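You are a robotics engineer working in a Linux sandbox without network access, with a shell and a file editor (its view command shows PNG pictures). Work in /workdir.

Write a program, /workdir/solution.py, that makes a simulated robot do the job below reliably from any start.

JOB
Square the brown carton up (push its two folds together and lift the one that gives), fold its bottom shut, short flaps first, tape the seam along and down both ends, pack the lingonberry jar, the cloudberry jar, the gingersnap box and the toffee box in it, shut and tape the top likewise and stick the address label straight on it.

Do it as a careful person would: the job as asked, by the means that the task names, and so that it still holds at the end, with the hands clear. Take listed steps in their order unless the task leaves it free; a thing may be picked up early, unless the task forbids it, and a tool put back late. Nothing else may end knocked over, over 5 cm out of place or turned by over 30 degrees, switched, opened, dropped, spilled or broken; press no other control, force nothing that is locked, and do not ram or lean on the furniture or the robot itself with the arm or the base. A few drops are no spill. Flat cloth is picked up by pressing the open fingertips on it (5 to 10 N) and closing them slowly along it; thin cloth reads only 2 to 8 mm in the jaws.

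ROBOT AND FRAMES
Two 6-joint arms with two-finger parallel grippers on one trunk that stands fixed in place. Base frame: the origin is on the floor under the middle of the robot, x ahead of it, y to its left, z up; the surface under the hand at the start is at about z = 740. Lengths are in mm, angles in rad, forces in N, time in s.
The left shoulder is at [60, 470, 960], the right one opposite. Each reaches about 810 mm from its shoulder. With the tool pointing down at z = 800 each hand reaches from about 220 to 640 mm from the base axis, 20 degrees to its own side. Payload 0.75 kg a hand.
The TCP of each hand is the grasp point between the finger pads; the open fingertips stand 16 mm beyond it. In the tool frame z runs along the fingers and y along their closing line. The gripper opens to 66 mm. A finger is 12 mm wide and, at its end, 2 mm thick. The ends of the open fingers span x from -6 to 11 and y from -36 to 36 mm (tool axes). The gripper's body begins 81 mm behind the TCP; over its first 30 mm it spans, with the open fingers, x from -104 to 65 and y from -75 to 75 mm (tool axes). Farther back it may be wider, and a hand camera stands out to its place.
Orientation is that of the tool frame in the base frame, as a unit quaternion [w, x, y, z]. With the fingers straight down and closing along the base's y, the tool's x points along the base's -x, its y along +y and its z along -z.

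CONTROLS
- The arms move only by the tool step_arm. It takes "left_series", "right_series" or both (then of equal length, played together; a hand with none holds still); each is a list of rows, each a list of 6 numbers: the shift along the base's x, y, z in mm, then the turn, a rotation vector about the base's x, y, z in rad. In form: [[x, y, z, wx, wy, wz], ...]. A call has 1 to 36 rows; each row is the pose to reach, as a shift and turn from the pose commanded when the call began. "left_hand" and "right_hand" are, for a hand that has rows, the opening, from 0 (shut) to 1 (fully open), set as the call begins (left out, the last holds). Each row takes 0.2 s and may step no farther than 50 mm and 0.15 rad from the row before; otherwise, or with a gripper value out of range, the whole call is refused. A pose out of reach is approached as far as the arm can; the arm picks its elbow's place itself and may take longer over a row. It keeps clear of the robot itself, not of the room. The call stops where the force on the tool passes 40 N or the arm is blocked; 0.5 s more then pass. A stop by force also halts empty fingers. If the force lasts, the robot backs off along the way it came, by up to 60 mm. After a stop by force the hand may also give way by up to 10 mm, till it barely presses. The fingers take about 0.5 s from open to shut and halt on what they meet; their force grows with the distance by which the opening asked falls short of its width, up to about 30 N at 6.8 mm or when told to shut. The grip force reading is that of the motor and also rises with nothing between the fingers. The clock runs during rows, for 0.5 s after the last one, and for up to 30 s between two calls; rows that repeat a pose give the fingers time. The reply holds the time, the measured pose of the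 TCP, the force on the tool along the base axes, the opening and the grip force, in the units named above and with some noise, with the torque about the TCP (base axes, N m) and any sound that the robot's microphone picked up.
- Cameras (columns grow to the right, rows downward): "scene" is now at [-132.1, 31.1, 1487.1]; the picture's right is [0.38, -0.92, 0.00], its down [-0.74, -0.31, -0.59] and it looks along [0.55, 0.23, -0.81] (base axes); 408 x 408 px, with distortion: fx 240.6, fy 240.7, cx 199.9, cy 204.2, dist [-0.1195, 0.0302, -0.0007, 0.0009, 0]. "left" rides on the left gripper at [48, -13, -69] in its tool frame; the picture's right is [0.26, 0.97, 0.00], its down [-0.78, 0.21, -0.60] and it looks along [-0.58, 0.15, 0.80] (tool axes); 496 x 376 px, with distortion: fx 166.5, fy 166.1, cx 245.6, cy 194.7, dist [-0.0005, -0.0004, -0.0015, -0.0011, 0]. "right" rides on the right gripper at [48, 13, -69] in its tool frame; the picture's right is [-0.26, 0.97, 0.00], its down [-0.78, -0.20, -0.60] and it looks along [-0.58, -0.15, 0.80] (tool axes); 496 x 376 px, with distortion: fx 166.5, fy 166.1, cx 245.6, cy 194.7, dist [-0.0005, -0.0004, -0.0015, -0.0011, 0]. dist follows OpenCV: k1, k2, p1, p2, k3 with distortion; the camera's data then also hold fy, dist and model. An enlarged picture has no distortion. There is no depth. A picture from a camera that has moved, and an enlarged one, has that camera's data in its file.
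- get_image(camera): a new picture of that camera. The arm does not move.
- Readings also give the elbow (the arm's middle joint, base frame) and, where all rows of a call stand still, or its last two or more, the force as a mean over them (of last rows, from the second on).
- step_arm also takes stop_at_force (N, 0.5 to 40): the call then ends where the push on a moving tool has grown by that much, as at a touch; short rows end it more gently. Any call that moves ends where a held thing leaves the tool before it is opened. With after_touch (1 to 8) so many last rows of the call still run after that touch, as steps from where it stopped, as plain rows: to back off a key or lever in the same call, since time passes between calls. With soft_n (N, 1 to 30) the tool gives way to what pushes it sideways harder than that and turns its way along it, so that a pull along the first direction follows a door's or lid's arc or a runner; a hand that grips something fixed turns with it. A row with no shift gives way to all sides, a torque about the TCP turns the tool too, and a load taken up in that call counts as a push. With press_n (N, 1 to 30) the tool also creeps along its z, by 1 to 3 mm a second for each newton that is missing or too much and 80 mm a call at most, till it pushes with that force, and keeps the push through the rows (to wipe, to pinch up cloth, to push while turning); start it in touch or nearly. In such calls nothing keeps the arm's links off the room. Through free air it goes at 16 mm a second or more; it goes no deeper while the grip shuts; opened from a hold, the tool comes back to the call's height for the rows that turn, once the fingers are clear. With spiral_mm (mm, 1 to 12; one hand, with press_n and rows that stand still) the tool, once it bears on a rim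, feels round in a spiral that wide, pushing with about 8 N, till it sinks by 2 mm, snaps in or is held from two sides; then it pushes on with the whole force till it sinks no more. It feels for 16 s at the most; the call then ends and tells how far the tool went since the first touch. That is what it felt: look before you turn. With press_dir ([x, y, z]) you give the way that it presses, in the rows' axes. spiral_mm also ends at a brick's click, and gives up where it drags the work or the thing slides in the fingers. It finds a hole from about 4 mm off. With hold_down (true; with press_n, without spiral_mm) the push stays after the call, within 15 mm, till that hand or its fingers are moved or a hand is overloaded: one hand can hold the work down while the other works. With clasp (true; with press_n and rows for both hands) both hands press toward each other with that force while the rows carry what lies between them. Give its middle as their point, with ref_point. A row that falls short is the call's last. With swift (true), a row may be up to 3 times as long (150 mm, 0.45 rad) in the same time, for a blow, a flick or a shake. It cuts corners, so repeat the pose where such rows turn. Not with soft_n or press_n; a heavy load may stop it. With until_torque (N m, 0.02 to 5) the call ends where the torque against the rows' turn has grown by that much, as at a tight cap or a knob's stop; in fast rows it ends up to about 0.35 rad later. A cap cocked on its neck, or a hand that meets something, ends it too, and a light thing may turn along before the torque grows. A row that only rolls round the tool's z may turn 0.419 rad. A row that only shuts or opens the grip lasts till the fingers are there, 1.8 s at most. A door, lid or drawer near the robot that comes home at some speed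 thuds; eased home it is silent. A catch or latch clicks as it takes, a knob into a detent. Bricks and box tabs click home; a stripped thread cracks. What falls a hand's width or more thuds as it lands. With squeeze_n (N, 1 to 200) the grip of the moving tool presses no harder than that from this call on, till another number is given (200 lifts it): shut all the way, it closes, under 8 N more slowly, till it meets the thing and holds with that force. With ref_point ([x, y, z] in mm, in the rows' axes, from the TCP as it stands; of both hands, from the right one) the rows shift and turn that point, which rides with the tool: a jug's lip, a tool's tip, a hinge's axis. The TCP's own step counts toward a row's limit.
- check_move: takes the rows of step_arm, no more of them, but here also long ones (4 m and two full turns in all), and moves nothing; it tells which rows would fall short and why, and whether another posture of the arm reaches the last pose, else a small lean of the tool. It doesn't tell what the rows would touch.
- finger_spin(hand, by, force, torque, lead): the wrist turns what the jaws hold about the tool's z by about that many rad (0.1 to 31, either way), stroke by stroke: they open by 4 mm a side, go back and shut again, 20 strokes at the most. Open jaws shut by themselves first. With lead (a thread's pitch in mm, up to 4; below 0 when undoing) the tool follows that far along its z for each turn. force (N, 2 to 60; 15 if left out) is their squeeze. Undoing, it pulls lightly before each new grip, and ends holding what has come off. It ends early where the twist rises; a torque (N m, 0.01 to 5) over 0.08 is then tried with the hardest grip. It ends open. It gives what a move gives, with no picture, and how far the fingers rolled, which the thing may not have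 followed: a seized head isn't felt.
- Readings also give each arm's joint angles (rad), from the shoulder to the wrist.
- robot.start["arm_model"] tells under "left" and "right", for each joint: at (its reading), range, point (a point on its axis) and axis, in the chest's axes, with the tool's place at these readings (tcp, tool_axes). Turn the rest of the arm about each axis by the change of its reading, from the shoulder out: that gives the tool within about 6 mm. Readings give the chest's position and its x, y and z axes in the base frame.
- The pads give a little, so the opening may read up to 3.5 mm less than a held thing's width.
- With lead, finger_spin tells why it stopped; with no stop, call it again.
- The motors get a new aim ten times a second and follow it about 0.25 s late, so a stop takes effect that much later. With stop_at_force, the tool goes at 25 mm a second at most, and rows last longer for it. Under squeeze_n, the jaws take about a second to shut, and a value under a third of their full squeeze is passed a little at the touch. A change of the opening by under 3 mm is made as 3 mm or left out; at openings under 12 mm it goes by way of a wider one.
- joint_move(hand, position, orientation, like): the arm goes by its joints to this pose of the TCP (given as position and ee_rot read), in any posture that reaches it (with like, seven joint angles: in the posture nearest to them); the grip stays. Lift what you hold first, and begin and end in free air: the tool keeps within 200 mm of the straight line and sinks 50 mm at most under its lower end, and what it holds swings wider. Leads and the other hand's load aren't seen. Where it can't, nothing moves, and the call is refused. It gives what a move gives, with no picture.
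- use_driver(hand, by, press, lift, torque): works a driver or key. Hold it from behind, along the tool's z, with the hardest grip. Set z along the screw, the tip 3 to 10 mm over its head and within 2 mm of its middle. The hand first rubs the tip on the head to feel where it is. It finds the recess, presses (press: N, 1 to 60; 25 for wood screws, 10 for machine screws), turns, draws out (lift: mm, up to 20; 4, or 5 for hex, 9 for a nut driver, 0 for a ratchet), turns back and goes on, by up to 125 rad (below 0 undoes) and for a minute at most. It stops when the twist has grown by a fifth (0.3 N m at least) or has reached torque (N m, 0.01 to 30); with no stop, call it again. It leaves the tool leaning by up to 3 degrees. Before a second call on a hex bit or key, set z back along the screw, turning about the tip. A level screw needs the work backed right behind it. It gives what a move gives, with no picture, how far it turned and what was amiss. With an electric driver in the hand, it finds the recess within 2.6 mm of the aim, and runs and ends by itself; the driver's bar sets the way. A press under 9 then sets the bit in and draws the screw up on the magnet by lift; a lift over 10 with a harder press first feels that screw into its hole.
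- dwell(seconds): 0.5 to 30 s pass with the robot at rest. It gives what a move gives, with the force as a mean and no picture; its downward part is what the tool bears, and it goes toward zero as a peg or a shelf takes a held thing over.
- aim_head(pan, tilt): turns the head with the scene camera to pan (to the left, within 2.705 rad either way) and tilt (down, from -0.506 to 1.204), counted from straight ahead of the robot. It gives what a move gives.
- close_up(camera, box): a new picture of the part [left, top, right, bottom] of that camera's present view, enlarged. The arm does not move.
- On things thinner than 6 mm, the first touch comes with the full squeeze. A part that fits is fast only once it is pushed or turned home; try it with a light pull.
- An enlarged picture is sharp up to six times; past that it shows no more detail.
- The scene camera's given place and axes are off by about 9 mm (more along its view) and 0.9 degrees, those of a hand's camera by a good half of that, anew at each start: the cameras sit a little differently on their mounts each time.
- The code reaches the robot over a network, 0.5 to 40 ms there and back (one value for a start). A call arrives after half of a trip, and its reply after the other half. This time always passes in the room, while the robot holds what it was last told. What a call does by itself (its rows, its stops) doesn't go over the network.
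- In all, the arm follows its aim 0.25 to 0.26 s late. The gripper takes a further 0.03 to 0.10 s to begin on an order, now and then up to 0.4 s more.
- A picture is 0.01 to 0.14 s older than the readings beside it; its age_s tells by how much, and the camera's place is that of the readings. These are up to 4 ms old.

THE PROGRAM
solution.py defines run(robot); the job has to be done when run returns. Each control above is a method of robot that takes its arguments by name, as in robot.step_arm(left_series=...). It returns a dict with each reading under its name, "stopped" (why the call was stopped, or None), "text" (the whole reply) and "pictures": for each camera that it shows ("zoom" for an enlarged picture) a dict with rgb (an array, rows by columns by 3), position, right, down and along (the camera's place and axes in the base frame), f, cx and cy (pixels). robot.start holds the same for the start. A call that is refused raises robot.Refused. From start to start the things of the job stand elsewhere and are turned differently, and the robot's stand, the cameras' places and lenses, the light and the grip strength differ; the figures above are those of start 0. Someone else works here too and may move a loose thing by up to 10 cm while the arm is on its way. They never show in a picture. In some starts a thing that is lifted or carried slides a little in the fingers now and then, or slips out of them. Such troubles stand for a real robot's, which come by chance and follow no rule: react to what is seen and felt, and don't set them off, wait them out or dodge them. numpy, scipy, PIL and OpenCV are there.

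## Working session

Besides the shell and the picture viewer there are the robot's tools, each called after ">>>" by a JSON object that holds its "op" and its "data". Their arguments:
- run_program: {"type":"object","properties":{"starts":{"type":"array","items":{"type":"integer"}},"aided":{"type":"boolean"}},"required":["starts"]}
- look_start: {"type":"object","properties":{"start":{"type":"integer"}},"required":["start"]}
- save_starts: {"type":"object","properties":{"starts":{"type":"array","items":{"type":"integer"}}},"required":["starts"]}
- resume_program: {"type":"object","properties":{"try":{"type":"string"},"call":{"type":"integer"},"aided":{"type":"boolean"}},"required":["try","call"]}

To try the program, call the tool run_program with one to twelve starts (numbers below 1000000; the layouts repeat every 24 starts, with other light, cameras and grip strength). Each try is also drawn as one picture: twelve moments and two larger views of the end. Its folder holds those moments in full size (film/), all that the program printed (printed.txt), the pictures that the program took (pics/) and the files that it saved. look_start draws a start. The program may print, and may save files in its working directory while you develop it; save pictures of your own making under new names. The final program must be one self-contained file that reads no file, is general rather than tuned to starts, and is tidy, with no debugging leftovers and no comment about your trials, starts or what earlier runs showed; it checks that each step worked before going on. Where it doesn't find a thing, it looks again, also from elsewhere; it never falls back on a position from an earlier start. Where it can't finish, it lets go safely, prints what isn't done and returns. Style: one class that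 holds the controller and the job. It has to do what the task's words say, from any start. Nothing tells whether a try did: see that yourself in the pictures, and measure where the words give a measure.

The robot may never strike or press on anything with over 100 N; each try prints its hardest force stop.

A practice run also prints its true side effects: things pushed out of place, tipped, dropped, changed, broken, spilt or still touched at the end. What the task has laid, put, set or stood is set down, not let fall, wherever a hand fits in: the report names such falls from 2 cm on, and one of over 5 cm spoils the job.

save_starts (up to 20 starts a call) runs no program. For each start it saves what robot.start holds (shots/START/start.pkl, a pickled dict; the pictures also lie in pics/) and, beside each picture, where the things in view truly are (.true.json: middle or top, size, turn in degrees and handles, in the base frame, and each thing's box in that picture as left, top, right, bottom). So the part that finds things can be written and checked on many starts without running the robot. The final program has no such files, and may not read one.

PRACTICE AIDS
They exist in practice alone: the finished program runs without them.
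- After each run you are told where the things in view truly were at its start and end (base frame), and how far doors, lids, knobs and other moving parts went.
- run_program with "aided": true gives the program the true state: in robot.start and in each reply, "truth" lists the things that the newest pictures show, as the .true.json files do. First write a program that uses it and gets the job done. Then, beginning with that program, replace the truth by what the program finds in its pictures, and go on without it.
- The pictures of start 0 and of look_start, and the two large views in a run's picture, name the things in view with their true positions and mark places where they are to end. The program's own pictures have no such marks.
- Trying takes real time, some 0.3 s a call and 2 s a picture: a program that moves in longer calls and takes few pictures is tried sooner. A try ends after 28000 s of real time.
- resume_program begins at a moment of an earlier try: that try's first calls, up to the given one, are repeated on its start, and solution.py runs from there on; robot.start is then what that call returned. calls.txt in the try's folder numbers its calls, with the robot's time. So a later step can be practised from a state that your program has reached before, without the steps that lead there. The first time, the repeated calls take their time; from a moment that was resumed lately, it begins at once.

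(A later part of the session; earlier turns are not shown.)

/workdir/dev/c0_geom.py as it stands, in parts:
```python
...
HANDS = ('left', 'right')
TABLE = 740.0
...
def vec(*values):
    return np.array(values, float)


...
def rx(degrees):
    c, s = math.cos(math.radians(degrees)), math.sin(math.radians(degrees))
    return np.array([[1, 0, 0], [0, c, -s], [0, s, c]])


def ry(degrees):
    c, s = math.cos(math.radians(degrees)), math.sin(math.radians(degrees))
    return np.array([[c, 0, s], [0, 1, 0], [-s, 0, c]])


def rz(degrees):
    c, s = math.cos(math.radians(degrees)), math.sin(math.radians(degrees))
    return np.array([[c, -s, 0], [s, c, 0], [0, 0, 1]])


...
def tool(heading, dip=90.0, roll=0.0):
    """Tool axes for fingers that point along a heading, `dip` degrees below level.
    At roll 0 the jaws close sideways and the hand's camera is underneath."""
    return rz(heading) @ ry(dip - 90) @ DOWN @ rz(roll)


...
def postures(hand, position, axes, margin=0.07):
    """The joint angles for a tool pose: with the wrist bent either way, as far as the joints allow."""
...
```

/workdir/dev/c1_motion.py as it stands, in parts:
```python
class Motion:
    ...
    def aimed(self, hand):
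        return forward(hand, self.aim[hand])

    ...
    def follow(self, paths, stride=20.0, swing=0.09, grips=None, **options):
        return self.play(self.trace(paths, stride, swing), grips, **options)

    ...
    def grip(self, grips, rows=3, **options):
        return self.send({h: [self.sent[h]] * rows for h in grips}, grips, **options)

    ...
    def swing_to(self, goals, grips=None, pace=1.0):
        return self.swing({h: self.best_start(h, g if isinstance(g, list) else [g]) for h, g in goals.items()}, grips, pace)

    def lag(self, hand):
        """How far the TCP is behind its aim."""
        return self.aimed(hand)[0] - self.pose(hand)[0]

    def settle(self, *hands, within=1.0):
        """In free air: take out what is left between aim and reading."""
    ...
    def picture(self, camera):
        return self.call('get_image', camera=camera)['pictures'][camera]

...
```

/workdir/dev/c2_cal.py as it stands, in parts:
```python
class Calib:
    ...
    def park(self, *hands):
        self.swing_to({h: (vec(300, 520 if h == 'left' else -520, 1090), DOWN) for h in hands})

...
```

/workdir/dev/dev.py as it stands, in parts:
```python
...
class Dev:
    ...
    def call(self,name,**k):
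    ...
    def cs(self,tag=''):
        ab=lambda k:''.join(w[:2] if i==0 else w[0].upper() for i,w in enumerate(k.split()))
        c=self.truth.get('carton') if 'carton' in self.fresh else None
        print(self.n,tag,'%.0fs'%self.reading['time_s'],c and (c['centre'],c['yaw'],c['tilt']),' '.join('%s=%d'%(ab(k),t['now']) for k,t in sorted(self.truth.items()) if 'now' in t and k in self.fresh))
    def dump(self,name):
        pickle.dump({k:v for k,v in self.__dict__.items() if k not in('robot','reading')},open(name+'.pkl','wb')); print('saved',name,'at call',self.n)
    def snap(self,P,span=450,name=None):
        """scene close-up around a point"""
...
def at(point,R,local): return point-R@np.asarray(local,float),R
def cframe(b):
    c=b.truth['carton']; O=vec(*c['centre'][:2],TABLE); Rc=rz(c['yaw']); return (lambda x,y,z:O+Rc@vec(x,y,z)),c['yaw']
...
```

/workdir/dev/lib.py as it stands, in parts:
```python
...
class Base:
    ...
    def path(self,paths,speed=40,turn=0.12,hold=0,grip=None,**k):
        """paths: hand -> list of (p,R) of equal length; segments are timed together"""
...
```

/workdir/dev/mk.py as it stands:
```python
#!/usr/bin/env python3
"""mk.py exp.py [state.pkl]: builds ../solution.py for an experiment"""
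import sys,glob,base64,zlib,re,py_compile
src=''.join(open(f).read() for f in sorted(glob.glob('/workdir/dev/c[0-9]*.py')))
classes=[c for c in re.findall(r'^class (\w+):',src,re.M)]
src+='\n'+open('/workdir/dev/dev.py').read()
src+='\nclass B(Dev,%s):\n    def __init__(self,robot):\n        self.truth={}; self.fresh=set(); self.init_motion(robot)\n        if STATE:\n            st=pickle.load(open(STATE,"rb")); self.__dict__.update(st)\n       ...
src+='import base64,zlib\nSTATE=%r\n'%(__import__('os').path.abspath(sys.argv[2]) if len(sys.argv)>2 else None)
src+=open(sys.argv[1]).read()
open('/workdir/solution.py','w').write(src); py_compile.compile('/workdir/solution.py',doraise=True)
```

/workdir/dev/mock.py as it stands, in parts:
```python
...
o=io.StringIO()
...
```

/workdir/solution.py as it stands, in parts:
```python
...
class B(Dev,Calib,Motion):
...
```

View /workdir/pics/m.png

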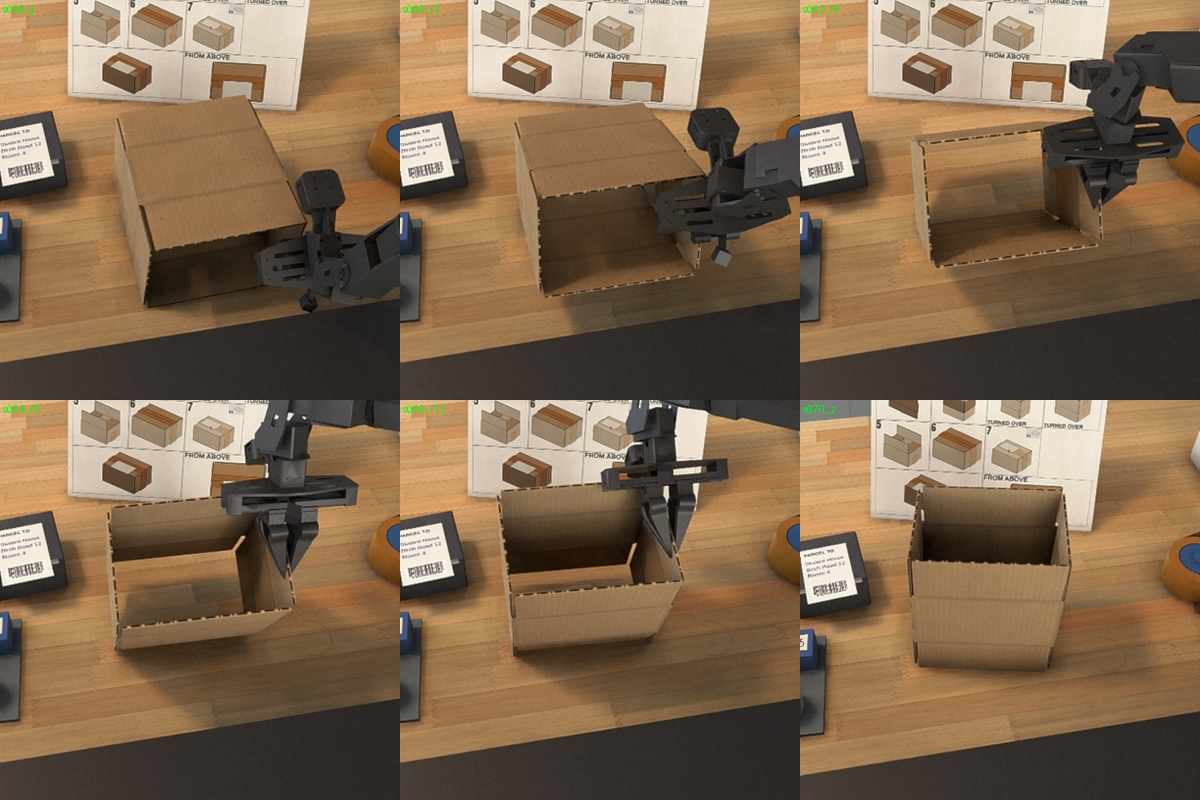

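```bash
cd /workdir/dev; cat >> dev.py <<'E'
def sframe(b):
    """standing carton: W(x along, y across, z) about its middle"""
    c=b.truth['carton']; yaw=c['yaw']; t=b.truth['right wall']['now'] if 'right wall' in b.fresh else b.truth['left wall']['now']
    up=1 if c['centre'][2]>830 else -1
    O=vec(*c['centre'][:2],TABLE)+rz(yaw)@vec(70*math.cos(math.radians(t)),up*71.75,0)
    return (lambda x,y,z:O+rz(yaw)@vec(x,y,z)),yaw
E
cat > e19.py <<'E'
def run(robot):
    b=B(robot); b.picture('scene'); W,yaw=cframe(b); Y=rz(yaw); t=b.truth['left wall']['now']
    R0=Y@ry(90-t)@tool(90,48); G=vec(101.7+56/math.tan(math.radians(t)),-100,60); piv=vec(0,121,0)
    def P(r,lift=12): return W(*(piv+rx(-r)@(G-piv)+vec(-80*r/90,-225*r/90,lift))),rz(r/9)@Y@rx(-r)@Y.T@R0
    p0=P(0,0)[0]; seq=[P(0,0)]+[P(r) for r in np.linspace(7.5,90,12)]+[P(90,0)]
    b.follow({h:[(b.aimed(h)[0]+vec(0,s*40,130),b.aimed(h)[1])] for h,s in zip(HANDS,(1,-1))})
    b.park('left')
    pre=[(p0-70*R0[:,2]+vec(0,0,90),R0),(p0-60*R0[:,2],R0),(p0-45*R0[:,2],R0)]
    b.swing_to({'right':pre+seq},{'right':30}); b.follow({'right':pre}); b.settle('right'); b.follow({'right':[P(0,0)]},stride=8)
    b.grip({'right':0}); b.follow({'right':seq[:-1]},stride=15); b.picture('scene'); b.cs(); b.follow({'right':seq[-1:]},stride=4); b.picture('scene'); b.cs()
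    b.grip({'right':30}); p,R=b.aimed('right'); b.follow({'right':[(p+vec(0,0,25),R),(p+vec(0,0,65),ry(-25)@R)]}); b.park('right'); b.snap(W(0,0,120),560,'z'); b.cs()
    b.dump('st')
    W,yaw=sframe(b); print(W(0,0,0),yaw)
    def F(th,r,dip=65):
        c,s=math.cos(math.radians(th)),math.sin(math.radians(th)); x,z=r*s-3.5*c,r*c+3.5*s
        loc=(-6,0,16) if th<180-dip-25 else (11,0,16)
        n=vec(-c,0,s); R=tool(0,dip); loc=min(((-6,0,16),(11,0,16)),key=lambda l:n@R@vec(*l))
        return {h:at(W(sg*(100-x),0,168+z),tool(yaw+(0 if sg<0 else 180),dip),loc) for h,sg in (('left',-1),('right',1))}
    def Q(L): return {h:[x[h] for x in L] for h in HANDS}
    def up(d,z): return {h:(p+vec(0,0,z),R) for h,(p,R) in d.items()}
    b.swing_to(Q([up(F(-25,50,55),60)]),{'left':50,'right':50}); b.follow(Q([F(-25,50,55)]))
    def ang(tag): b.picture('scene'); b.cs(tag); print('    ',b.lag('left'),b.lag('right'))
    b.follow(Q([F(a,50,55) for a in (-10,0,15,30,45)]),stride=8); ang(45)
    b.follow(Q([F(a,50,55) for a in (30,15,0,-10)]),stride=12); ang('rel')
    b.follow(Q([F(a,50,55) for a in (0,15,30,45,60)]+[F(75,45,60),F(90,40,65)]),stride=8); ang(90); b.snap(W(0,0,170),450,'f90')
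    b.follow(Q([F(75,45,60)]+[F(a,50,55) for a in (60,45,30,15)]),stride=12); ang('rel')
    b.follow(Q([F(a,50,55) for a in (30,45,60)]+[F(75,45,60),F(90,35,65),F(105,28,68),F(120,22,70)]),stride=8); ang(120)
    b.follow(Q([F(140,20,70)]),stride=4); ang(140); b.snap(W(0,0,170),450,'f135')
    b.follow(Q([F(90,25,70),F(45,50,60),up(F(30,50,55),50)]),stride=12); ang('rel'); b.snap(W(0,0,170),450,'rel')
    b.dump('sf')
E
python3 mk.py e19.py sq24.pkl; python3 mock.py 8 2>&1 | tail -3
```

```text
    raise Failed(f'the {hand} hand cannot reach {np.round(path[0][0])}')
<run_path>.Failed: the right hand cannot reach [ 247. -282.  942.]
```

>>> {"op": "resume_program", "data": {"try": "024_start8", "call": 47, "aided": true}}

```text
start 8: the program crashed; ended at 84 s after 3 calls; force stops 0; side effects: none; picture: runs/031_start8/film.png
truly, at the start (base frame, mm): brown carton middle [442.0, -133.0, 742.0], turned -89.0 degrees; lingonberry jar middle [321.0, 153.0, 781.0], turned 87.0 degrees; brown carton inside top [398.0, -134.0, 813.0], turned -89.0 degrees; cloudberry jar middle [327.0, 263.0, 781.0], turned 87.0 degrees; gingersnap box middle [408.0, 148.0, 768.0], turned 87.0 degrees; toffee box middle [414.0, 258.0, 765.0], turned 87.0 degrees; address label middle [518.0, 76.0, 815.0], turned -84.0 degrees; preserve board middle [366.0, 206.0, 744.0], turned 87.0 degrees; label feeder middle [544.0, 79.0, 777.0], turned -84.0 degrees; brown carton left bottom flap middle [360.0, -105.0, 748.0], turned to 0.0 degrees (shut 90.0, open 0.0); brown carton front bottom flap middle [356.0, -135.0, 742.0], turned to 0.0 degrees (shut 90.0, open 0.0); brown carton back bottom flap middle [359.0, -275.0, 751.0], turned to 0.0 degrees (shut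 90.0, open 0.0); brown carton left wall middle [442.0, -103.0, 748.0], turned to 2.0 degrees (shut 90.0, open 0.0); brown carton back wall middle [445.0, -273.0, 751.0], turned to 178.0 degrees (shut 90.0, open 0.0); brown carton left top flap middle [524.0, -102.0, 748.0], turned to 0.0 degrees (shut 90.0, open 0.0); brown carton front top flap middle [529.0, -132.0, 742.0], turned to 0.0 degrees (shut 90.0, open 0.0)
truly, at the end (base frame, mm): brown carton middle [390.0, -168.0, 742.0], turned -88.0 degrees; lingonberry jar middle [321.0, 153.0, 781.0], turned 87.0 degrees; cloudberry jar middle [327.0, 263.0, 781.0], turned 87.0 degrees; gingersnap box middle [408.0, 148.0, 768.0], turned 87.0 degrees; toffee box middle [414.0, 258.0, 765.0], turned 87.0 degrees; address label middle [518.0, 76.0, 815.0], turned -84.0 degrees; brown carton right wall middle [394.0, -274.0, 813.0], turned to 86.4 degrees (shut 90.0, open 0.0); brown carton back wall middle [390.0, -176.0, 885.0], turned to 93.6 degrees (shut 90.0, open 0.0); brown carton right bottom flap middle [312.0, -277.0, 813.0], turned to 0.0 degrees (shut 90.0, open 0.0); brown carton back bottom flap middle [304.0, -180.0, 885.0], turned to 0.0 degrees (shut 90.0, open 0.0); brown carton right top flap middle [477.0, -270.0, 813.0], turned to -0.0 degrees (shut 90.0, open 0.0); brown carton back top flap middle [477.0, -173.0, 885.0], turned to 0.0 degrees (shut 90.0, open 0.0); blue tape gun middle [425.0, -547.0, 769.0], turned -11.0 degrees; brown carton front bottom flap middle [304.0, -171.0, 742.0], turned to 0.1 degrees (shut 90.0, open 0.0); brown carton front top flap middle [476.0, -164.0, 742.0], turned to 0.2 degrees (shut 90.0, open 0.0); brown carton left wall middle [386.0, -70.0, 814.0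], turned to 86.4 degrees (shut 90.0, open 0.0)
truly, parts that move: brown carton left bottom flap turns from 90 (shut) to 0 (open) degrees: 0 at the start, 0 to 0 on the way, 0 at the end; brown carton front bottom flap turns from 90 (shut) to 0 (open) degrees: 0 at the start, 0 to 0.1 on the way, 0.1 at the end; brown carton back bottom flap turns from 90 (shut) to 0 (open) degrees: 0 at the start, 0 to 0 on the way, 0 at the end; brown carton left wall turns from 90 (shut) to 0 (open) degrees: 2 at the start, 2 to 86.4 on the way, 86.4 at the end; brown carton back wall turns from 90 (shut) to 0 (open) degrees: 178 at the start, 93.6 to 178 on the way, 93.6 at the end; brown carton left top flap turns from 90 (shut) to 0 (open) degrees: 0 at the start, 0 to 0 on the way, 0 at the end; brown carton front top flap turns from 90 (shut) to 0 (open) degrees: 0 at the start, 0 to 0.2 on the way, 0.2 at the end; brown carton right wall turns from 90 (shut) to 0 (open) degrees: 86.4 at the start, 86.4 to 86.4 on the way, 86.4 at the end
Traceback (most recent call last):
  File "solution.py", line 577, in run
    b.swing_to({'right':pre+seq},{'right':30}); b.follow({'right':pre}); b.settle('right'); b.follow({'right':[P(0,0)]},stride=8)
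    ~~~~~~~~~~^^^^^^^^^^^^^^^^^^^^^^^^^^^^^^^^
  File "solution.py", line 318, in swing_to
    return self.swing({h: self.best_start(h, g if isinstance(g, list) else [g]) for h, g in goals.items()}, grips, pace)
                          ~~~~~~~~~~~~~~~^^^^^^^^^^^^^^^^^^^^^^^^^^^^^^^^^^^^^^
  File "solution.py", line 314, in best_start
    raise Failed(f'the {hand} hand cannot reach {np.round(path[0][0])}')
<run_path>.Failed: the right hand cannot reach [ 247. -282.  942.]
```

```bash
cd /workdir; python3 dev/mont.py L 4 400 's0*.png'
```

```text
Traceback (most recent call last):
AttributeError: '_idat' object has no attribute 'fileno'

During handling of the above exception, another exception occurred:

Traceback (most recent call last):
  File "/workdir/dev/mont.py", line 22, in <module>
    W.save('/workdir/pics/m.png'); print(W.size,len(ims))
    ~~~~~~^^^^^^^^^^^^^^^^^^^^^^^
ValueError: cannot write empty image
```

View /workdir/pics/m.png

```bash
cd /workdir/dev; cat > /tmp/t.py <<'E'
import sys; sys.path.insert(0,'/workdir/dev')
from c0_geom import *
np.set_printoptions(precision=0,suppress=True,linewidth=150)
Y=rz(-88); W=lambda x,y,z:vec(390,-168,740)+Y@vec(x,y,z)
R0=Y@ry(3.6)@tool(90,48); G=vec(105,-100,60); piv=vec(0,121,0)
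for dx,dy,dyaw in ((-80,-225,10),(-80,-225,0),(-60,-190,10),(-80,-190,20)):
  P=lambda r:(W(*(piv+rx(-r)@(G-piv)+vec(dx*r/90,dy*r/90,12))),rz(dyaw*r/90)@Y@rx(-r)@Y.T@R0)
  for p,R in [P(r) for r in (0,45,90)]:
    print(dx,dy,dyaw,p,p-200*R[:,2],[np.degrees(q) for q in postures('right',p,R,-0.3)][:1])
E
python3 /tmp/t.py
```

```text
-80 -225 10 [ 294. -276.  812.] [ 160. -290.  960.] [array([  61.,   10.,  152., -104.,   34.,  158.])]
-80 -225 10 [ 287. -237.  951.] [ 298. -245. 1150.] [array([ 43.,  -2., 114.,   4.,  69.,  37.])]
-80 -225 10 [ 347. -195.  973.] [ 494. -173. 1107.] [array([ 34.,  38.,  63.,  23., 122.,  31.])]
-80 -225 0 [ 294. -276.  812.] [ 160. -290.  960.] [array([  61.,   10.,  152., -104.,   34.,  158.])]
-80 -225 0 [ 287. -237.  951.] [ 298. -246. 1150.] [array([ 43.,  -2., 114.,   4.,  69.,  42.])]
-80 -225 0 [ 347. -195.  973.] [ 495. -199. 1107.] [array([ 32.,  35.,  68.,  28., 117.,  37.])]
-60 -190 10 [ 294. -276.  812.] [ 160. -290.  960.] [array([  61.,   10.,  152., -104.,   34.,  158.])]
-60 -190 10 [ 305. -246.  951.] [ 316. -254. 1150.] [array([ 40.,  -1., 112.,   4.,  69.,  34.])]
-60 -190 10 [ 383. -213.  973.] [ 530. -192. 1107.] [array([ 31.,  43.,  53.,  21., 128.,  28.])]
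-80 -190 20 [ 294. -276.  812.] [ 160. -290.  960.] [array([  61.,   10.,  152., -104.,   34.,  158.])]
-80 -190 20 [ 304. -236.  951.] [ 316. -243. 1150.] [array([ 42.,   1., 111.,   4.,  70.,  31.])]
-80 -190 20 [ 382. -193.  973.] [ 523. -146. 1107.] [array([ 35.,  49.,  43.,  17., 134.,  23.])]
```

```bash
cd /workdir/dev; sed -i 's/vec(-80\*r\/90,-225\*r\/90,lift))),rz(r\/9)/vec(-60*r\/90,-245*r\/90,lift))),rz(r\/18)/' e19.py; python3 - <<'E'
s=open('e19.py').read()
s=s.replace("    W,yaw=sframe(b); print","    if type(robot).__name__=='Mock': b.truth['carton'].update(centre=[262,-110,861],yaw=-83)\n    W,yaw=sframe(b); print")
open('e19.py','w').write(s)
E
python3 mk.py e19.py sq24.pkl; python3 mock.py 8 2>&1 | tail -4
```

```text
mock ok, 55 s
```

>>> {"op": "resume_program", "data": {"try": "024_start8", "call": 47, "aided": true}}

```text
start 8: the program ran to its end; ended at 133 s after 36 calls; force stops 0; side effects: none; picture: runs/032_start8/film.png
truly, at the start (base frame, mm): brown carton middle [442.0, -133.0, 742.0], turned -89.0 degrees; lingonberry jar middle [321.0, 153.0, 781.0], turned 87.0 degrees; brown carton inside top [398.0, -134.0, 813.0], turned -89.0 degrees; cloudberry jar middle [327.0, 263.0, 781.0], turned 87.0 degrees; gingersnap box middle [408.0, 148.0, 768.0], turned 87.0 degrees; toffee box middle [414.0, 258.0, 765.0], turned 87.0 degrees; address label middle [518.0, 76.0, 815.0], turned -84.0 degrees; preserve board middle [366.0, 206.0, 744.0], turned 87.0 degrees; label feeder middle [544.0, 79.0, 777.0], turned -84.0 degrees; brown carton left bottom flap middle [360.0, -105.0, 748.0], turned to 0.0 degrees (shut 90.0, open 0.0); brown carton front bottom flap middle [356.0, -135.0, 742.0], turned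 to 0.0 degrees (shut 90.0, open 0.0); brown carton back bottom flap middle [359.0, -275.0, 751.0], turned to 0.0 degrees (shut 90.0, open 0.0); brown carton left wall middle [442.0, -103.0, 748.0], turned to 2.0 degrees (shut 90.0, open 0.0); brown carton back wall middle [445.0, -273.0, 751.0], turned to 178.0 degrees (shut 90.0, open 0.0); brown carton left top flap middle [524.0, -102.0, 748.0], turned to 0.0 degrees (shut 90.0, open 0.0); brown carton front top flap middle [529.0, -132.0, 742.0], turned to 0.0 degrees (shut 90.0, open 0.0)
truly, at the end (base frame, mm): brown carton middle [254.0, -129.0, 861.0], turned -81.0 degrees; lingonberry jar middle [321.0, 153.0, 781.0], turned 87.0 degrees; brown carton inside top [325.0, -118.0, 906.0], turned -81.0 degrees; cloudberry jar middle [327.0, 263.0, 781.0], turned 87.0 degrees; gingersnap box middle [408.0, 148.0, 768.0], turned 87.0 degrees; toffee box middle [414.0, 258.0, 765.0], turned 87.0 degrees; address label middle [518.0, 76.0, 815.0], turned -84.0 degrees; brown carton left bottom flap middle [313.0, -49.0, 930.0], turned to 51.4 degrees (shut 90.0, open 0.0); brown carton right bottom flap middle [338.0, -193.0, 928.0], turned to 56.2 degrees (shut 90.0, open 0.0); brown carton front bottom flap middle [254.0, -129.0, 948.0], turned to -1.5 degrees (shut 90.0, open 0.0); brown carton back bottom flap middle [398.0, -114.0, 948.0], turned to -1.5 degrees (shut 90.0, open 0.0); brown carton left wall middle [310.0, -21.0, 861.0], turned to 86.8 degrees (shut 90.0, open 0.0); brown carton right wall middle [342.0, -222.0, 861.0], turned to 86.8 degrees (shut 90.0, open 0.0); brown carton back wall middle [397.0, -114.0, 861.0], turned to 93.2 degrees (shut 90.0, open 0.0); brown carton left top flap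 middle [310.0, -21.0, 779.0], turned to 0.0 degrees (shut 90.0, open 0.0); brown carton right top flap middle [341.0, -222.0, 779.0], turned to -0.0 degrees (shut 90.0, open 0.0)
truly, parts that move: brown carton left bottom flap turns from 90 (shut) to 0 (open) degrees: 0 at the start, 0 to 100.3 on the way, 51.4 at the end; brown carton front bottom flap turns from 90 (shut) to 0 (open) degrees: 0 at the start, -1.5 to 0.1 on the way, -1.5 at the end; brown carton back bottom flap turns from 90 (shut) to 0 (open) degrees: 0 at the start, -1.5 to 0 on the way, -1.5 at the end; brown carton left wall turns from 90 (shut) to 0 (open) degrees: 2 at the start, 2 to 87.2 on the way, 86.8 at the end; brown carton back wall turns from 90 (shut) to 0 (open) degrees: 178 at the start, 92.8 to 178 on the way, 93.2 at the end; brown carton left top flap turns from 90 (shut) to 0 (open) degrees: 0 at the start, 0 to 0 on the way, 0 at the end; brown carton front top flap turns from 90 (shut) to 0 (open) degrees: 0 at the start, 0 to 2.6 on the way, 1.8 at the end; brown carton right wall turns from 90 (shut) to 0 (open) degrees: 86.4 at the start, 85.8 to 87.2 on the way, 86.8 at the end
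58  103s ([256.0, -120.0, 862.0], -84.0, 89) baBF=0 baW=93 frBF=0 frTF=0 leBF=0 leW=87 riBF=0 riTF=0 riW=87
60  104s ([255.0, -120.0, 861.0], -84.0, 90) baBF=0 baW=92 frBF=0 frTF=2 leBF=0 leW=87 riBF=0 riTF=0 riW=87
64  110s ([255.0, -120.0, 861.0], -84.0, 90) baBF=0 frBF=0 riBF=0 riTF=0 riW=87
saved st at call 64
[ 326.7 -115.9  740. ] -84.0
68 45 119s ([254.0, -125.0, 861.0], -82.0, 90) baBF=0 baW=92 frBF=0 leBF=43 leTF=0 leW=87 riBF=41 riTF=0 riW=87
     [-3.8 -3.6  1.2] [-3.2  5.   1.2]
70 rel 120s ([252.0, -124.0, 861.0], -81.0, 90) baBF=0 baW=94 frBF=0 leBF=18 leTF=0 leW=85 riBF=17 riTF=0 riW=85
     [ 0.1 -0.2  3.7] [-1.  -0.8  2.3]
72 90 124s ([253.0, -127.0, 861.0], -80.0, 90) baBF=-1 baW=92 frBF=-1 leBF=80 leTF=0 leW=87 riBF=83 riTF=0 riW=87
     [-4.1  0.7 -6.3] [-0.3 -1.8 -3.7]
75 rel 126s ([252.0, -127.0, 861.0], -80.0, 90) baBF=-1 baW=93 frBF=-1 leBF=39 leTF=0 leW=86 riBF=40 riTF=0 riW=86
     [ 0.4 -0.9  4.8] [-1.2 -0.3  2.8]
77 120 130s ([253.0, -128.0, 861.0], -80.0, 90) baBF=-1 baW=92 frBF=-1 leBF=93 leTF=0 leW=87 riBF=100 riTF=0 riW=87
     [-0.2  5.2 -8.7] [-0.4 -5.2 -4.6]
79 140 131s ([253.0, -128.0, 861.0], -80.0, 90) baBF=-1 baW=92 frBF=-1 leBF=100 leTF=0 leW=87 riBF=111 riTF=0 riW=87
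     [  2.1   5.3 -11.7] [ 0.8 -5.9 -4.6]
82 rel 133s ([254.0, -129.0, 861.0], -81.0, 90) baBF=-1 baW=93 frBF=-1 leBF=51 leTF=0 leW=86 riBF=56 riTF=0 riW=86
     [ 0.6 -0.5  6. ] [-0.3  1.5  3.9]
saved sf at call 83
```

```bash
cd /workdir; python3 dev/mont.py L 4 400 's0*.png'
```

```text
(1600, 400) 4
```

View /workdir/pics/m.png

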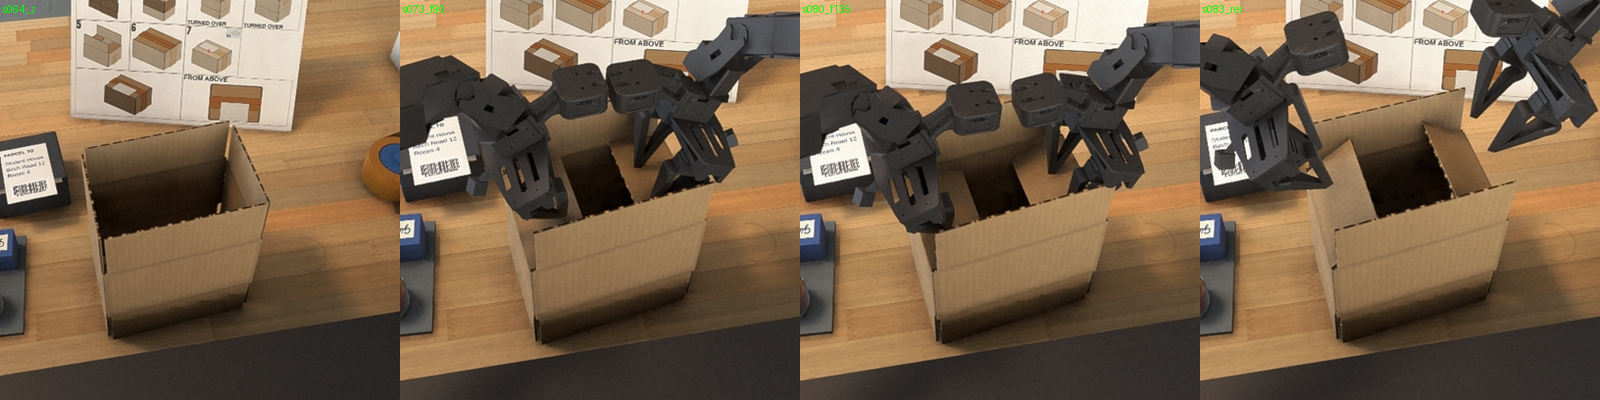

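```bash
cd /workdir/dev; cp ../runs/032_start8/sf.pkl sf32.pkl; cp ../runs/032_start8/st.pkl st32.pkl; cat > e20.py <<'E'
def run(robot):
    b=B(robot); b.picture('scene'); W,yaw=sframe(b)
    def F(th,r,dip=50):
        c,s=math.cos(math.radians(th)),math.sin(math.radians(th)); y,z=r*s-3.5*c,r*c+3.5*s
        R=tool(25,dip); n=vec(0,-c,s); loc=min([(x,w,16) for x in(-6,11) for w in(-3,3)],key=lambda l:n@R@vec(*l))
        return {h:at(W(sg*8,sg*(70-y),171.5+z),tool(yaw+25+(0 if sg<0 else 180),dip),loc) for h,sg in (('left',-1),('right',1))}
    def Q(L): return {h:[x[h] for x in L] for h in HANDS}
    def up(d,z): return {h:(p+vec(0,0,z),R) for h,(p,R) in d.items()}
    b.follow({h:[(b.aimed(h)[0]+vec(0,s*30,30),b.aimed(h)[1])] for h,s in zip(HANDS,(1,-1))})
    b.swing_to(Q([up(F(-25,55),60)]),{'left':0,'right':0}); b.follow(Q([F(-25,55)]))
    def ang(tag): b.picture('scene'); b.cs(tag); print('    ',b.lag('left'),b.lag('right'))
    b.follow(Q([F(-5,55)]),stride=8)
    for a in (5,15,30,45,60,75,90):
        ok=b.follow(Q([F(a-5,np.interp(a,[45,90],[55,40])),F(a,np.interp(a,[45,90],[55,40]))]),stride=6); ang(a)
        if a in(30,90): b.snap(W(0,0,170),450,'l%d'%a)
        if not ok or max(np.linalg.norm(b.lag(h)) for h in HANDS)>22: break
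    b.snap(W(0,0,170),450,'end'); b.dump('lf')
E
python3 mk.py e20.py sf32.pkl; python3 mock.py 8 2>&1 | tail -4
```

```text
mock ok, 14 s
```

>>> {"op": "resume_program", "data": {"try": "032_start8", "call": 83, "aided": true}}

```text
start 8: the program ran to its end; ended at 143 s after 13 calls; force stops 0; side effects: parcel back bottom is still touched; parcel front bottom is still touched; picture: runs/033_start8/film.png
truly, at the start (base frame, mm): brown carton middle [442.0, -133.0, 742.0], turned -89.0 degrees; lingonberry jar middle [321.0, 153.0, 781.0], turned 87.0 degrees; brown carton inside top [398.0, -134.0, 813.0], turned -89.0 degrees; cloudberry jar middle [327.0, 263.0, 781.0], turned 87.0 degrees; gingersnap box middle [408.0, 148.0, 768.0], turned 87.0 degrees; toffee box middle [414.0, 258.0, 765.0], turned 87.0 degrees; address label middle [518.0, 76.0, 815.0], turned -84.0 degrees; preserve board middle [366.0, 206.0, 744.0], turned 87.0 degrees; label feeder middle [544.0, 79.0, 777.0], turned -84.0 degrees; brown carton left bottom flap middle [360.0, -105.0, 748.0], turned to 0.0 degrees (shut 90.0, open 0.0); brown carton front bottom flap middle [356.0, -135.0, 742.0], turned to 0.0 degrees (shut 90.0, open 0.0); brown carton back bottom flap middle [359.0, -275.0, 751.0], turned to 0.0 degrees (shut 90.0, open 0.0); brown carton left wall middle [442.0, -103.0, 748.0], turned to 2.0 degrees (shut 90.0, open 0.0); brown carton back wall middle [445.0, -273.0, 751.0], turned to 178.0 degrees (shut 90.0, open 0.0); brown carton left top flap middle [524.0, -102.0, 748.0], turned to 0.0 degrees (shut 90.0, open 0.0); brown carton front top flap middle [529.0, -132.0, 742.0], turned to 0.0 degrees (shut 90.0, open 0.0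)
truly, at the end (base frame, mm): brown carton middle [245.0, -145.0, 861.0], turned -80.0 degrees; lingonberry jar middle [321.0, 153.0, 781.0], turned 87.0 degrees; cloudberry jar middle [327.0, 263.0, 781.0], turned 87.0 degrees; gingersnap box middle [408.0, 148.0, 768.0], turned 87.0 degrees; toffee box middle [414.0, 258.0, 765.0], turned 87.0 degrees; address label middle [518.0, 76.0, 815.0], turned -84.0 degrees; brown carton front bottom flap middle [245.0, -145.0, 948.0], turned to 4.8 degrees (shut 90.0, open 0.0); brown carton back bottom flap middle [381.0, -122.0, 952.0], turned to 4.4 degrees (shut 90.0, open 0.0); brown carton right bottom flap middle [326.0, -205.0, 930.0], turned to 56.2 degrees (shut 90.0, open 0.0); brown carton left bottom flap middle [301.0, -61.0, 933.0], turned to 51.4 degrees (shut 90.0, open 0.0); brown carton back wall middle [387.0, -121.0, 866.0], turned to 89.9 degrees (shut 90.0, open 0.0); brown carton left wall middle [299.0, -33.0, 864.0], turned to 90.0 degrees (shut 90.0, open 0.0); brown carton back top flap middle [389.0, -121.0, 780.0], turned to 0.1 degrees (shut 90.0, open 0.0); brown carton front top flap middle [248.0, -145.0, 775.0], turned to 1.0 degrees (shut 90.0, open 0.0); brown carton right top flap middle [335.0, -233.0, 781.0], turned to -0.0 degrees (shut 90.0, open 0.0); brown carton left top flap middle [302.0, -32.0, 781.0], turned to 0.0 degrees (shut 90.0, open 0.0)
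truly, parts that move: brown carton left bottom flap turns from 90 (shut) to 0 (open) degrees: 0 at the start, 0 to 100.3 on the way, 51.4 at the end; brown carton front bottom flap turns from 90 (shut) to 0 (open) degrees: 0 at the start, -1.5 to 4.8 on the way, 4.8 at the end; brown carton back bottom flap turns from 90 (shut) to 0 (open) degrees: 0 at the start, -1.5 to 4.7 on the way, 4.4 at the end; brown carton left wall turns from 90 (shut) to 0 (open) degrees: 2 at the start, 2 to 90 on the way, 90 at the end; brown carton back wall turns from 90 (shut) to 0 (open) degrees: 178 at the start, 89.9 to 178 on the way, 89.9 at the end; brown carton left top flap turns from 90 (shut) to 0 (open) degrees: 0 at the start, 0 to 0 on the way, 0 at the end; brown carton front top flap turns from 90 (shut) to 0 (open) degrees: 0 at the start, 0 to 2.6 on the way, 1 at the end; brown carton right wall turns from 90 (shut) to 0 (open) degrees: 86.4 at the start, 85.8 to 90 on the way, 90 at the end
90 5 140s ([248.0, -129.0, 861.0], -84.0, 90) baBF=2 baTF=0 baW=91 frBF=2 frTF=0 leBF=51 leW=88 riBF=56 riTF=0 riW=88
     [3.3 1.5 0.9] [-2.3  1.4  3.9]
92 15 141s ([247.0, -131.0, 861.0], -85.0, 90) baBF=4 baTF=0 baW=90 frBF=4 frTF=1 leBF=51 leW=89 riBF=56 riTF=0 riW=89
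     [12.1  4.5 -0.1] [-6.6  3.   3. ]
94 30 143s ([245.0, -145.0, 861.0], -80.0, 88) baBF=4 baTF=0 baW=89 frBF=4 frTF=1 leBF=51 leW=90 riBF=56 riTF=0 riW=90
     [38.5 10.3  6.2] [-23.2  15.2   4.7]
saved lf at call 96
```

```bash
cd /workdir; python3 dev/mont.py L 3 480 's0*.png' 's1*.png'
```

```text
(960, 480) 2
```

View /workdir/pics/m.png

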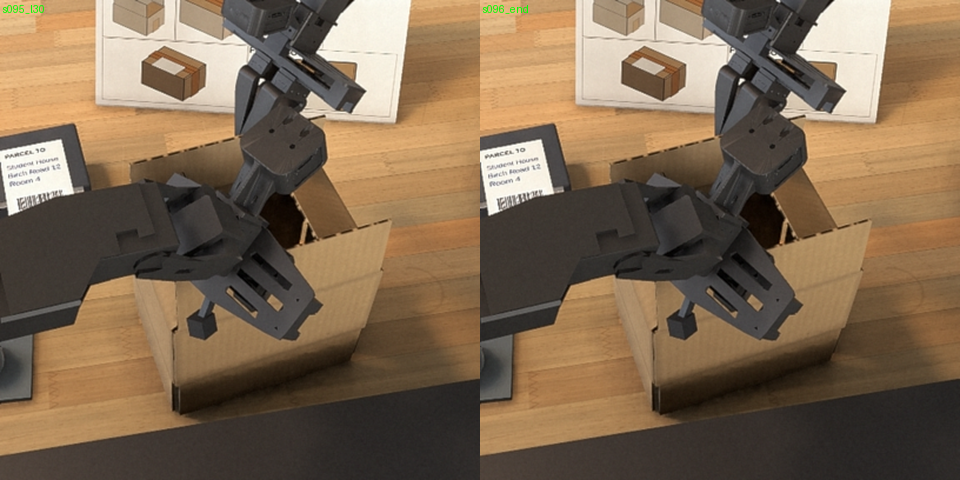

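```bash
cd /workdir/dev; cat > e21.py <<'E'
def run(robot):
    b=B(robot); b.picture('scene'); W,yaw=sframe(b)
    def F(th,r,dip=65):
        c,s=math.cos(math.radians(th)),math.sin(math.radians(th)); x,z=r*s-3.5*c,r*c+3.5*s
        n=vec(-c,0,s); R=tool(0,dip); loc=min(((-6,0,16),(11,0,16)),key=lambda l:n@R@vec(*l))
        return {h:at(W(sg*(100-x),0,168+z),tool(yaw+(0 if sg<0 else 180),dip),loc) for h,sg in (('left',-1),('right',1))}
    def Q(L): return {h:[x[h] for x in L] for h in HANDS}
    def up(d,z): return {h:(p+vec(0,0,z),R) for h,(p,R) in d.items()}
    def ang(tag):
        b.picture('scene'); T=b.truth; print(b.n,tag,[T[k+' bottom flap']['now'] for k in('left','right','front','back')],T['carton']['centre'],T['carton']['yaw'],b.lag('left'),b.lag('right'))
    def rel(): b.follow(Q([F(90,35,60),F(60,45,58),F(35,50,55)]),stride=12); ang('rel')
    def push(th,r,d): b.follow(Q([F(60,45,58),F(90,38,60),F(th,r,d)]),stride=8); ang(th)
    b.follow(Q([F(35,50,55)]))
    for hold in (0,5,25):
        push(120,32,60)
        if hold: b.call('dwell',seconds=hold); ang('held %d'%hold)
        rel()
    push(135,35,62); b.follow(Q([F(150,38,64)]),stride=4); ang(150); b.snap(W(0,0,170),450,'deep'); b.follow(Q([F(165,40,66)]),stride=4); ang(165); rel()
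    b.snap(W(0,0,170),450,'end'); b.dump('sf')
E
python3 mk.py e21.py sf32.pkl; python3 mock.py 8 2>&1 | tail -4
```

```text
mock ok, 52 s
```

>>> {"op": "resume_program", "data": {"try": "032_start8", "call": 83, "aided": true}}

```text
start 8: the program ran to its end; ended at 186 s after 28 calls; force stops 1, the hardest at 46 N; side effects: none; picture: runs/034_start8/film.png
truly, at the start (base frame, mm): brown carton middle [442.0, -133.0, 742.0], turned -89.0 degrees; lingonberry jar middle [321.0, 153.0, 781.0], turned 87.0 degrees; brown carton inside top [398.0, -134.0, 813.0], turned -89.0 degrees; cloudberry jar middle [327.0, 263.0, 781.0], turned 87.0 degrees; gingersnap box middle [408.0, 148.0, 768.0], turned 87.0 degrees; toffee box middle [414.0, 258.0, 765.0], turned 87.0 degrees; address label middle [518.0, 76.0, 815.0], turned -84.0 degrees; preserve board middle [366.0, 206.0, 744.0], turned 87.0 degrees; label feeder middle [544.0, 79.0, 777.0], turned -84.0 degrees; brown carton left bottom flap middle [360.0, -105.0, 748.0], turned to 0.0 degrees (shut 90.0, open 0.0); brown carton front bottom flap middle [356.0, -135.0, 742.0], turned to 0.0 degrees (shut 90.0, open 0.0); brown carton back bottom flap middle [359.0, -275.0, 751.0], turned to 0.0 degrees (shut 90.0, open 0.0); brown carton left wall middle [442.0, -103.0, 748.0], turned to 2.0 degrees (shut 90.0, open 0.0); brown carton back wall middle [445.0, -273.0, 751.0], turned to 178.0 degrees (shut 90.0, open 0.0); brown carton left top flap middle [524.0, -102.0, 748.0], turned to 0.0 degrees (shut 90.0, open 0.0); brown carton front top flap middle [529.0, -132.0, 742.0], turned to 0.0 degrees (shut 90.0, open 0.0)
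truly, at the end (base frame, mm): brown carton middle [257.0, -136.0, 861.0], turned -79.0 degrees; lingonberry jar middle [321.0, 153.0, 781.0], turned 87.0 degrees; brown carton inside top [327.0, -122.0, 906.0], turned -79.0 degrees; cloudberry jar middle [327.0, 263.0, 781.0], turned 87.0 degrees; gingersnap box middle [408.0, 148.0, 768.0], turned 87.0 degrees; toffee box middle [414.0, 258.0, 765.0], turned 87.0 degrees; address label middle [518.0, 76.0, 815.0], turned -84.0 degrees; brown carton right bottom flap middle [342.0, -193.0, 923.0], turned to 65.6 degrees (shut 90.0, open 0.0); brown carton left bottom flap middle [314.0, -59.0, 920.0], turned to 70.8 degrees (shut 90.0, open 0.0); brown carton right wall middle [347.0, -225.0, 861.0], turned to 87.3 degrees (shut 90.0, open 0.0); brown carton front bottom flap middle [257.0, -136.0, 948.0], turned to 0.7 degrees (shut 90.0, open 0.0); brown carton left wall middle [309.0, -25.0, 861.0], turned to 87.3 degrees (shut 90.0, open 0.0); brown carton back bottom flap middle [400.0, -115.0, 948.0], turned to -1.4 degrees (shut 90.0, open 0.0); brown carton back wall middle [399.0, -115.0, 861.0], turned to 92.7 degrees (shut 90.0, open 0.0); brown carton right top flap middle [347.0, -226.0, 779.0], turned to -0.0 degrees (shut 90.0, open 0.0); brown carton left top flap middle [309.0, -25.0, 779.0], turned to -0.0 degrees (shut 90.0, open 0.0)
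truly, parts that move: brown carton left bottom flap turns from 90 (shut) to 0 (open) degrees: 0 at the start, 0 to 124.6 on the way, 70.8 at the end; brown carton front bottom flap turns from 90 (shut) to 0 (open) degrees: 0 at the start, -1.5 to 0.7 on the way, 0.7 at the end; brown carton back bottom flap turns from 90 (shut) to 0 (open) degrees: 0 at the start, -1.5 to 0 on the way, -1.4 at the end; brown carton left wall turns from 90 (shut) to 0 (open) degrees: 2 at the start, 2 to 87.8 on the way, 87.3 at the end; brown carton back wall turns from 90 (shut) to 0 (open) degrees: 178 at the start, 92.2 to 178 on the way, 92.7 at the end; brown carton left top flap turns from 90 (shut) to 0 (open) degrees: 0 at the start, 0 to 0 on the way, -0 at the end; brown carton front top flap turns from 90 (shut) to 0 (open) degrees: 0 at the start, 0 to 0 on the way, 0 at the end; brown carton right bottom flap turns from 90 (shut) to 0 (open) degrees: 56.2 at the start, 56.2 to 112.9 on the way, 65.6 at the end
87 120 [100.2, 109.0, -1.4, -1.5] [257.0, -135.0, 861.0] -80.0 [ 0.3  3.5 -8.7] [-0.9 -2.4 -1.5]
89 rel [53.1, 57.9, -1.4, -1.5] [257.0, -138.0, 861.0] -79.0 [ 0.1 -0.1  4.3] [-0.4 -0.1  3.8]
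91 120 [101.4, 108.2, -1.4, -1.5] [257.0, -138.0, 861.0] -79.0 [-0.2  3.2 -8.6] [-0.7 -1.8 -2.2]
93 held 5 [101.5, 109.5, -1.4, -1.5] [257.0, -138.0, 861.0] -79.0 [ 0.5  2.4 -9.2] [-0.1 -1.3 -0.6]
95 rel [59.1, 63.2, -1.4, -1.5] [258.0, -139.0, 861.0] -79.0 [ 0.7 -0.1  4.3] [-0.8  0.1  3.7]
97 120 [103.2, 108.3, -1.4, -1.5] [257.0, -139.0, 861.0] -79.0 [ 0.5  3.6 -8.5] [-0.8 -1.8 -1.7]
99 held 25 [100.8, 109.8, -1.3, -1.4] [257.0, -139.0, 861.0] -79.0 [ 0.5  1.4 -9.1] [-0.2 -1.  -0.8]
101 rel [61.1, 64.4, -1.3, -1.4] [258.0, -140.0, 861.0] -79.0 [ 0.7 -0.2  4.4] [-0.4 -0.7  2.9]
103 135 [118.1, 108.8, 0.1, -1.4] [258.0, -140.0, 861.0] -79.0 [-0.3  4.  -8.7] [ -2.6  -4.6 -10.2]
105 150 [124.6, 111.9, 0.6, -1.4] [258.0, -140.0, 861.0] -79.0 [ -0.4   5.4 -16.3] [ -3.9  -6.9 -18.6]
STOP 107 stopped in row 3 (right hand): the force on the tool passed its limit at 46 N (the readings are from after the stop); the commanded pose is now the measured one
108 165 [124.0, 112.9, 0.7, -1.4] [258.0, -140.0, 861.0] -79.0 [0. 0. 0.] [0. 0. 0.]
110 rel [70.8, 65.6, 0.7, -1.4] [257.0, -136.0, 861.0] -79.0 [ -0.3   1.8 -11.1] [-1.8 -1.8 -4.1]
saved sf at call 111
```

```bash
cd /workdir; python3 dev/mont.py L 3 480 's[01]*.png'
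```

```text
(960, 480) 2
```

View /workdir/pics/m.png

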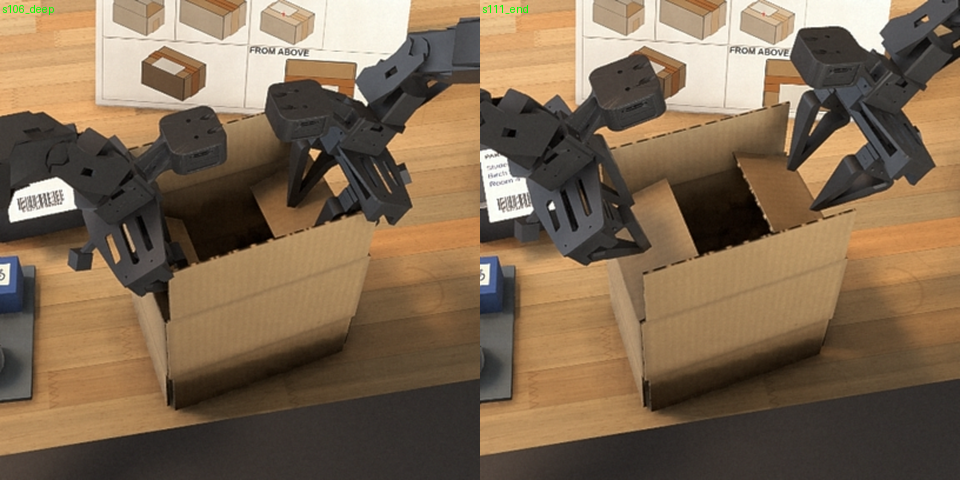

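```bash
cd /workdir/dev; cat > e22.py <<'E'
def run(robot):
    b=B(robot); b.picture('scene'); W,yaw=sframe(b)
    def F(th,r,dip=58):
        c,s=math.cos(math.radians(th)),math.sin(math.radians(th)); x,z=r*s-3.5*c,r*c+3.5*s; o={}
        for h,sg in (('left',-1),('right',1)):
            R=tool(0,dip,90*sg); up=np.sign(R[2,1]); n=vec(-c,0,s); loc=min(((2.5,33*up,16),(2.5,35*up,16)),key=lambda l:n@R@vec(*l))
            o[h]=at(W(sg*(100-x),0,168+z),rz(yaw+(0 if sg<0 else 180))@R,loc)
        return o
    def Q(L): return {h:[x[h] for x in L] for h in HANDS}
    def up(d,z): return {h:(p+vec(0,0,z),R) for h,(p,R) in d.items()}
    def ang(tag):
        b.picture('scene'); T=b.truth; print(b.n,tag,[T[k+' bottom flap']['now'] for k in('left','right','front','back')],T['right wall']['now'],T['carton']['centre'],T['carton']['yaw'],b.lag('left'),b.lag('right'))
    def rel(): b.follow(Q([F(110,45,62),F(80,45,60),F(40,50)]),stride=12); ang('rel')
    seq=[F(a,52) for a in (-10,0,15,30,45,60,75,90)]+[F(105,50,60),F(120,50,63),F(135,50,66)]
    print(seq[0]['left'][1][:,0],seq[0]['right'][1][:,0])
    b.swing_to(Q([up(F(-25,52),60)]+seq),{'left':66,'right':66}); b.follow(Q([F(-25,52)]))
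    b.follow(Q(seq[:8]),stride=10); ang(90); b.follow(Q(seq[8:]),stride=8); ang(135); b.snap(W(0,0,170),450,'d135')
    for a in (145,155,165):
        ok=b.follow(Q([F(a,50,70)]),stride=4); ang(a)
        if not ok or abs(b.lag('right')[1])>12: break
    b.snap(W(0,0,170),450,'deep'); b.call('dwell',seconds=6); rel()
    b.follow(Q([up(F(20,50),50)])); b.snap(W(0,0,170),450,'end'); b.dump('sf')
E
python3 mk.py e22.py st32.pkl; python3 mock.py 8 2>&1 | tail -4
```

```text
mock ok, 22 s
```

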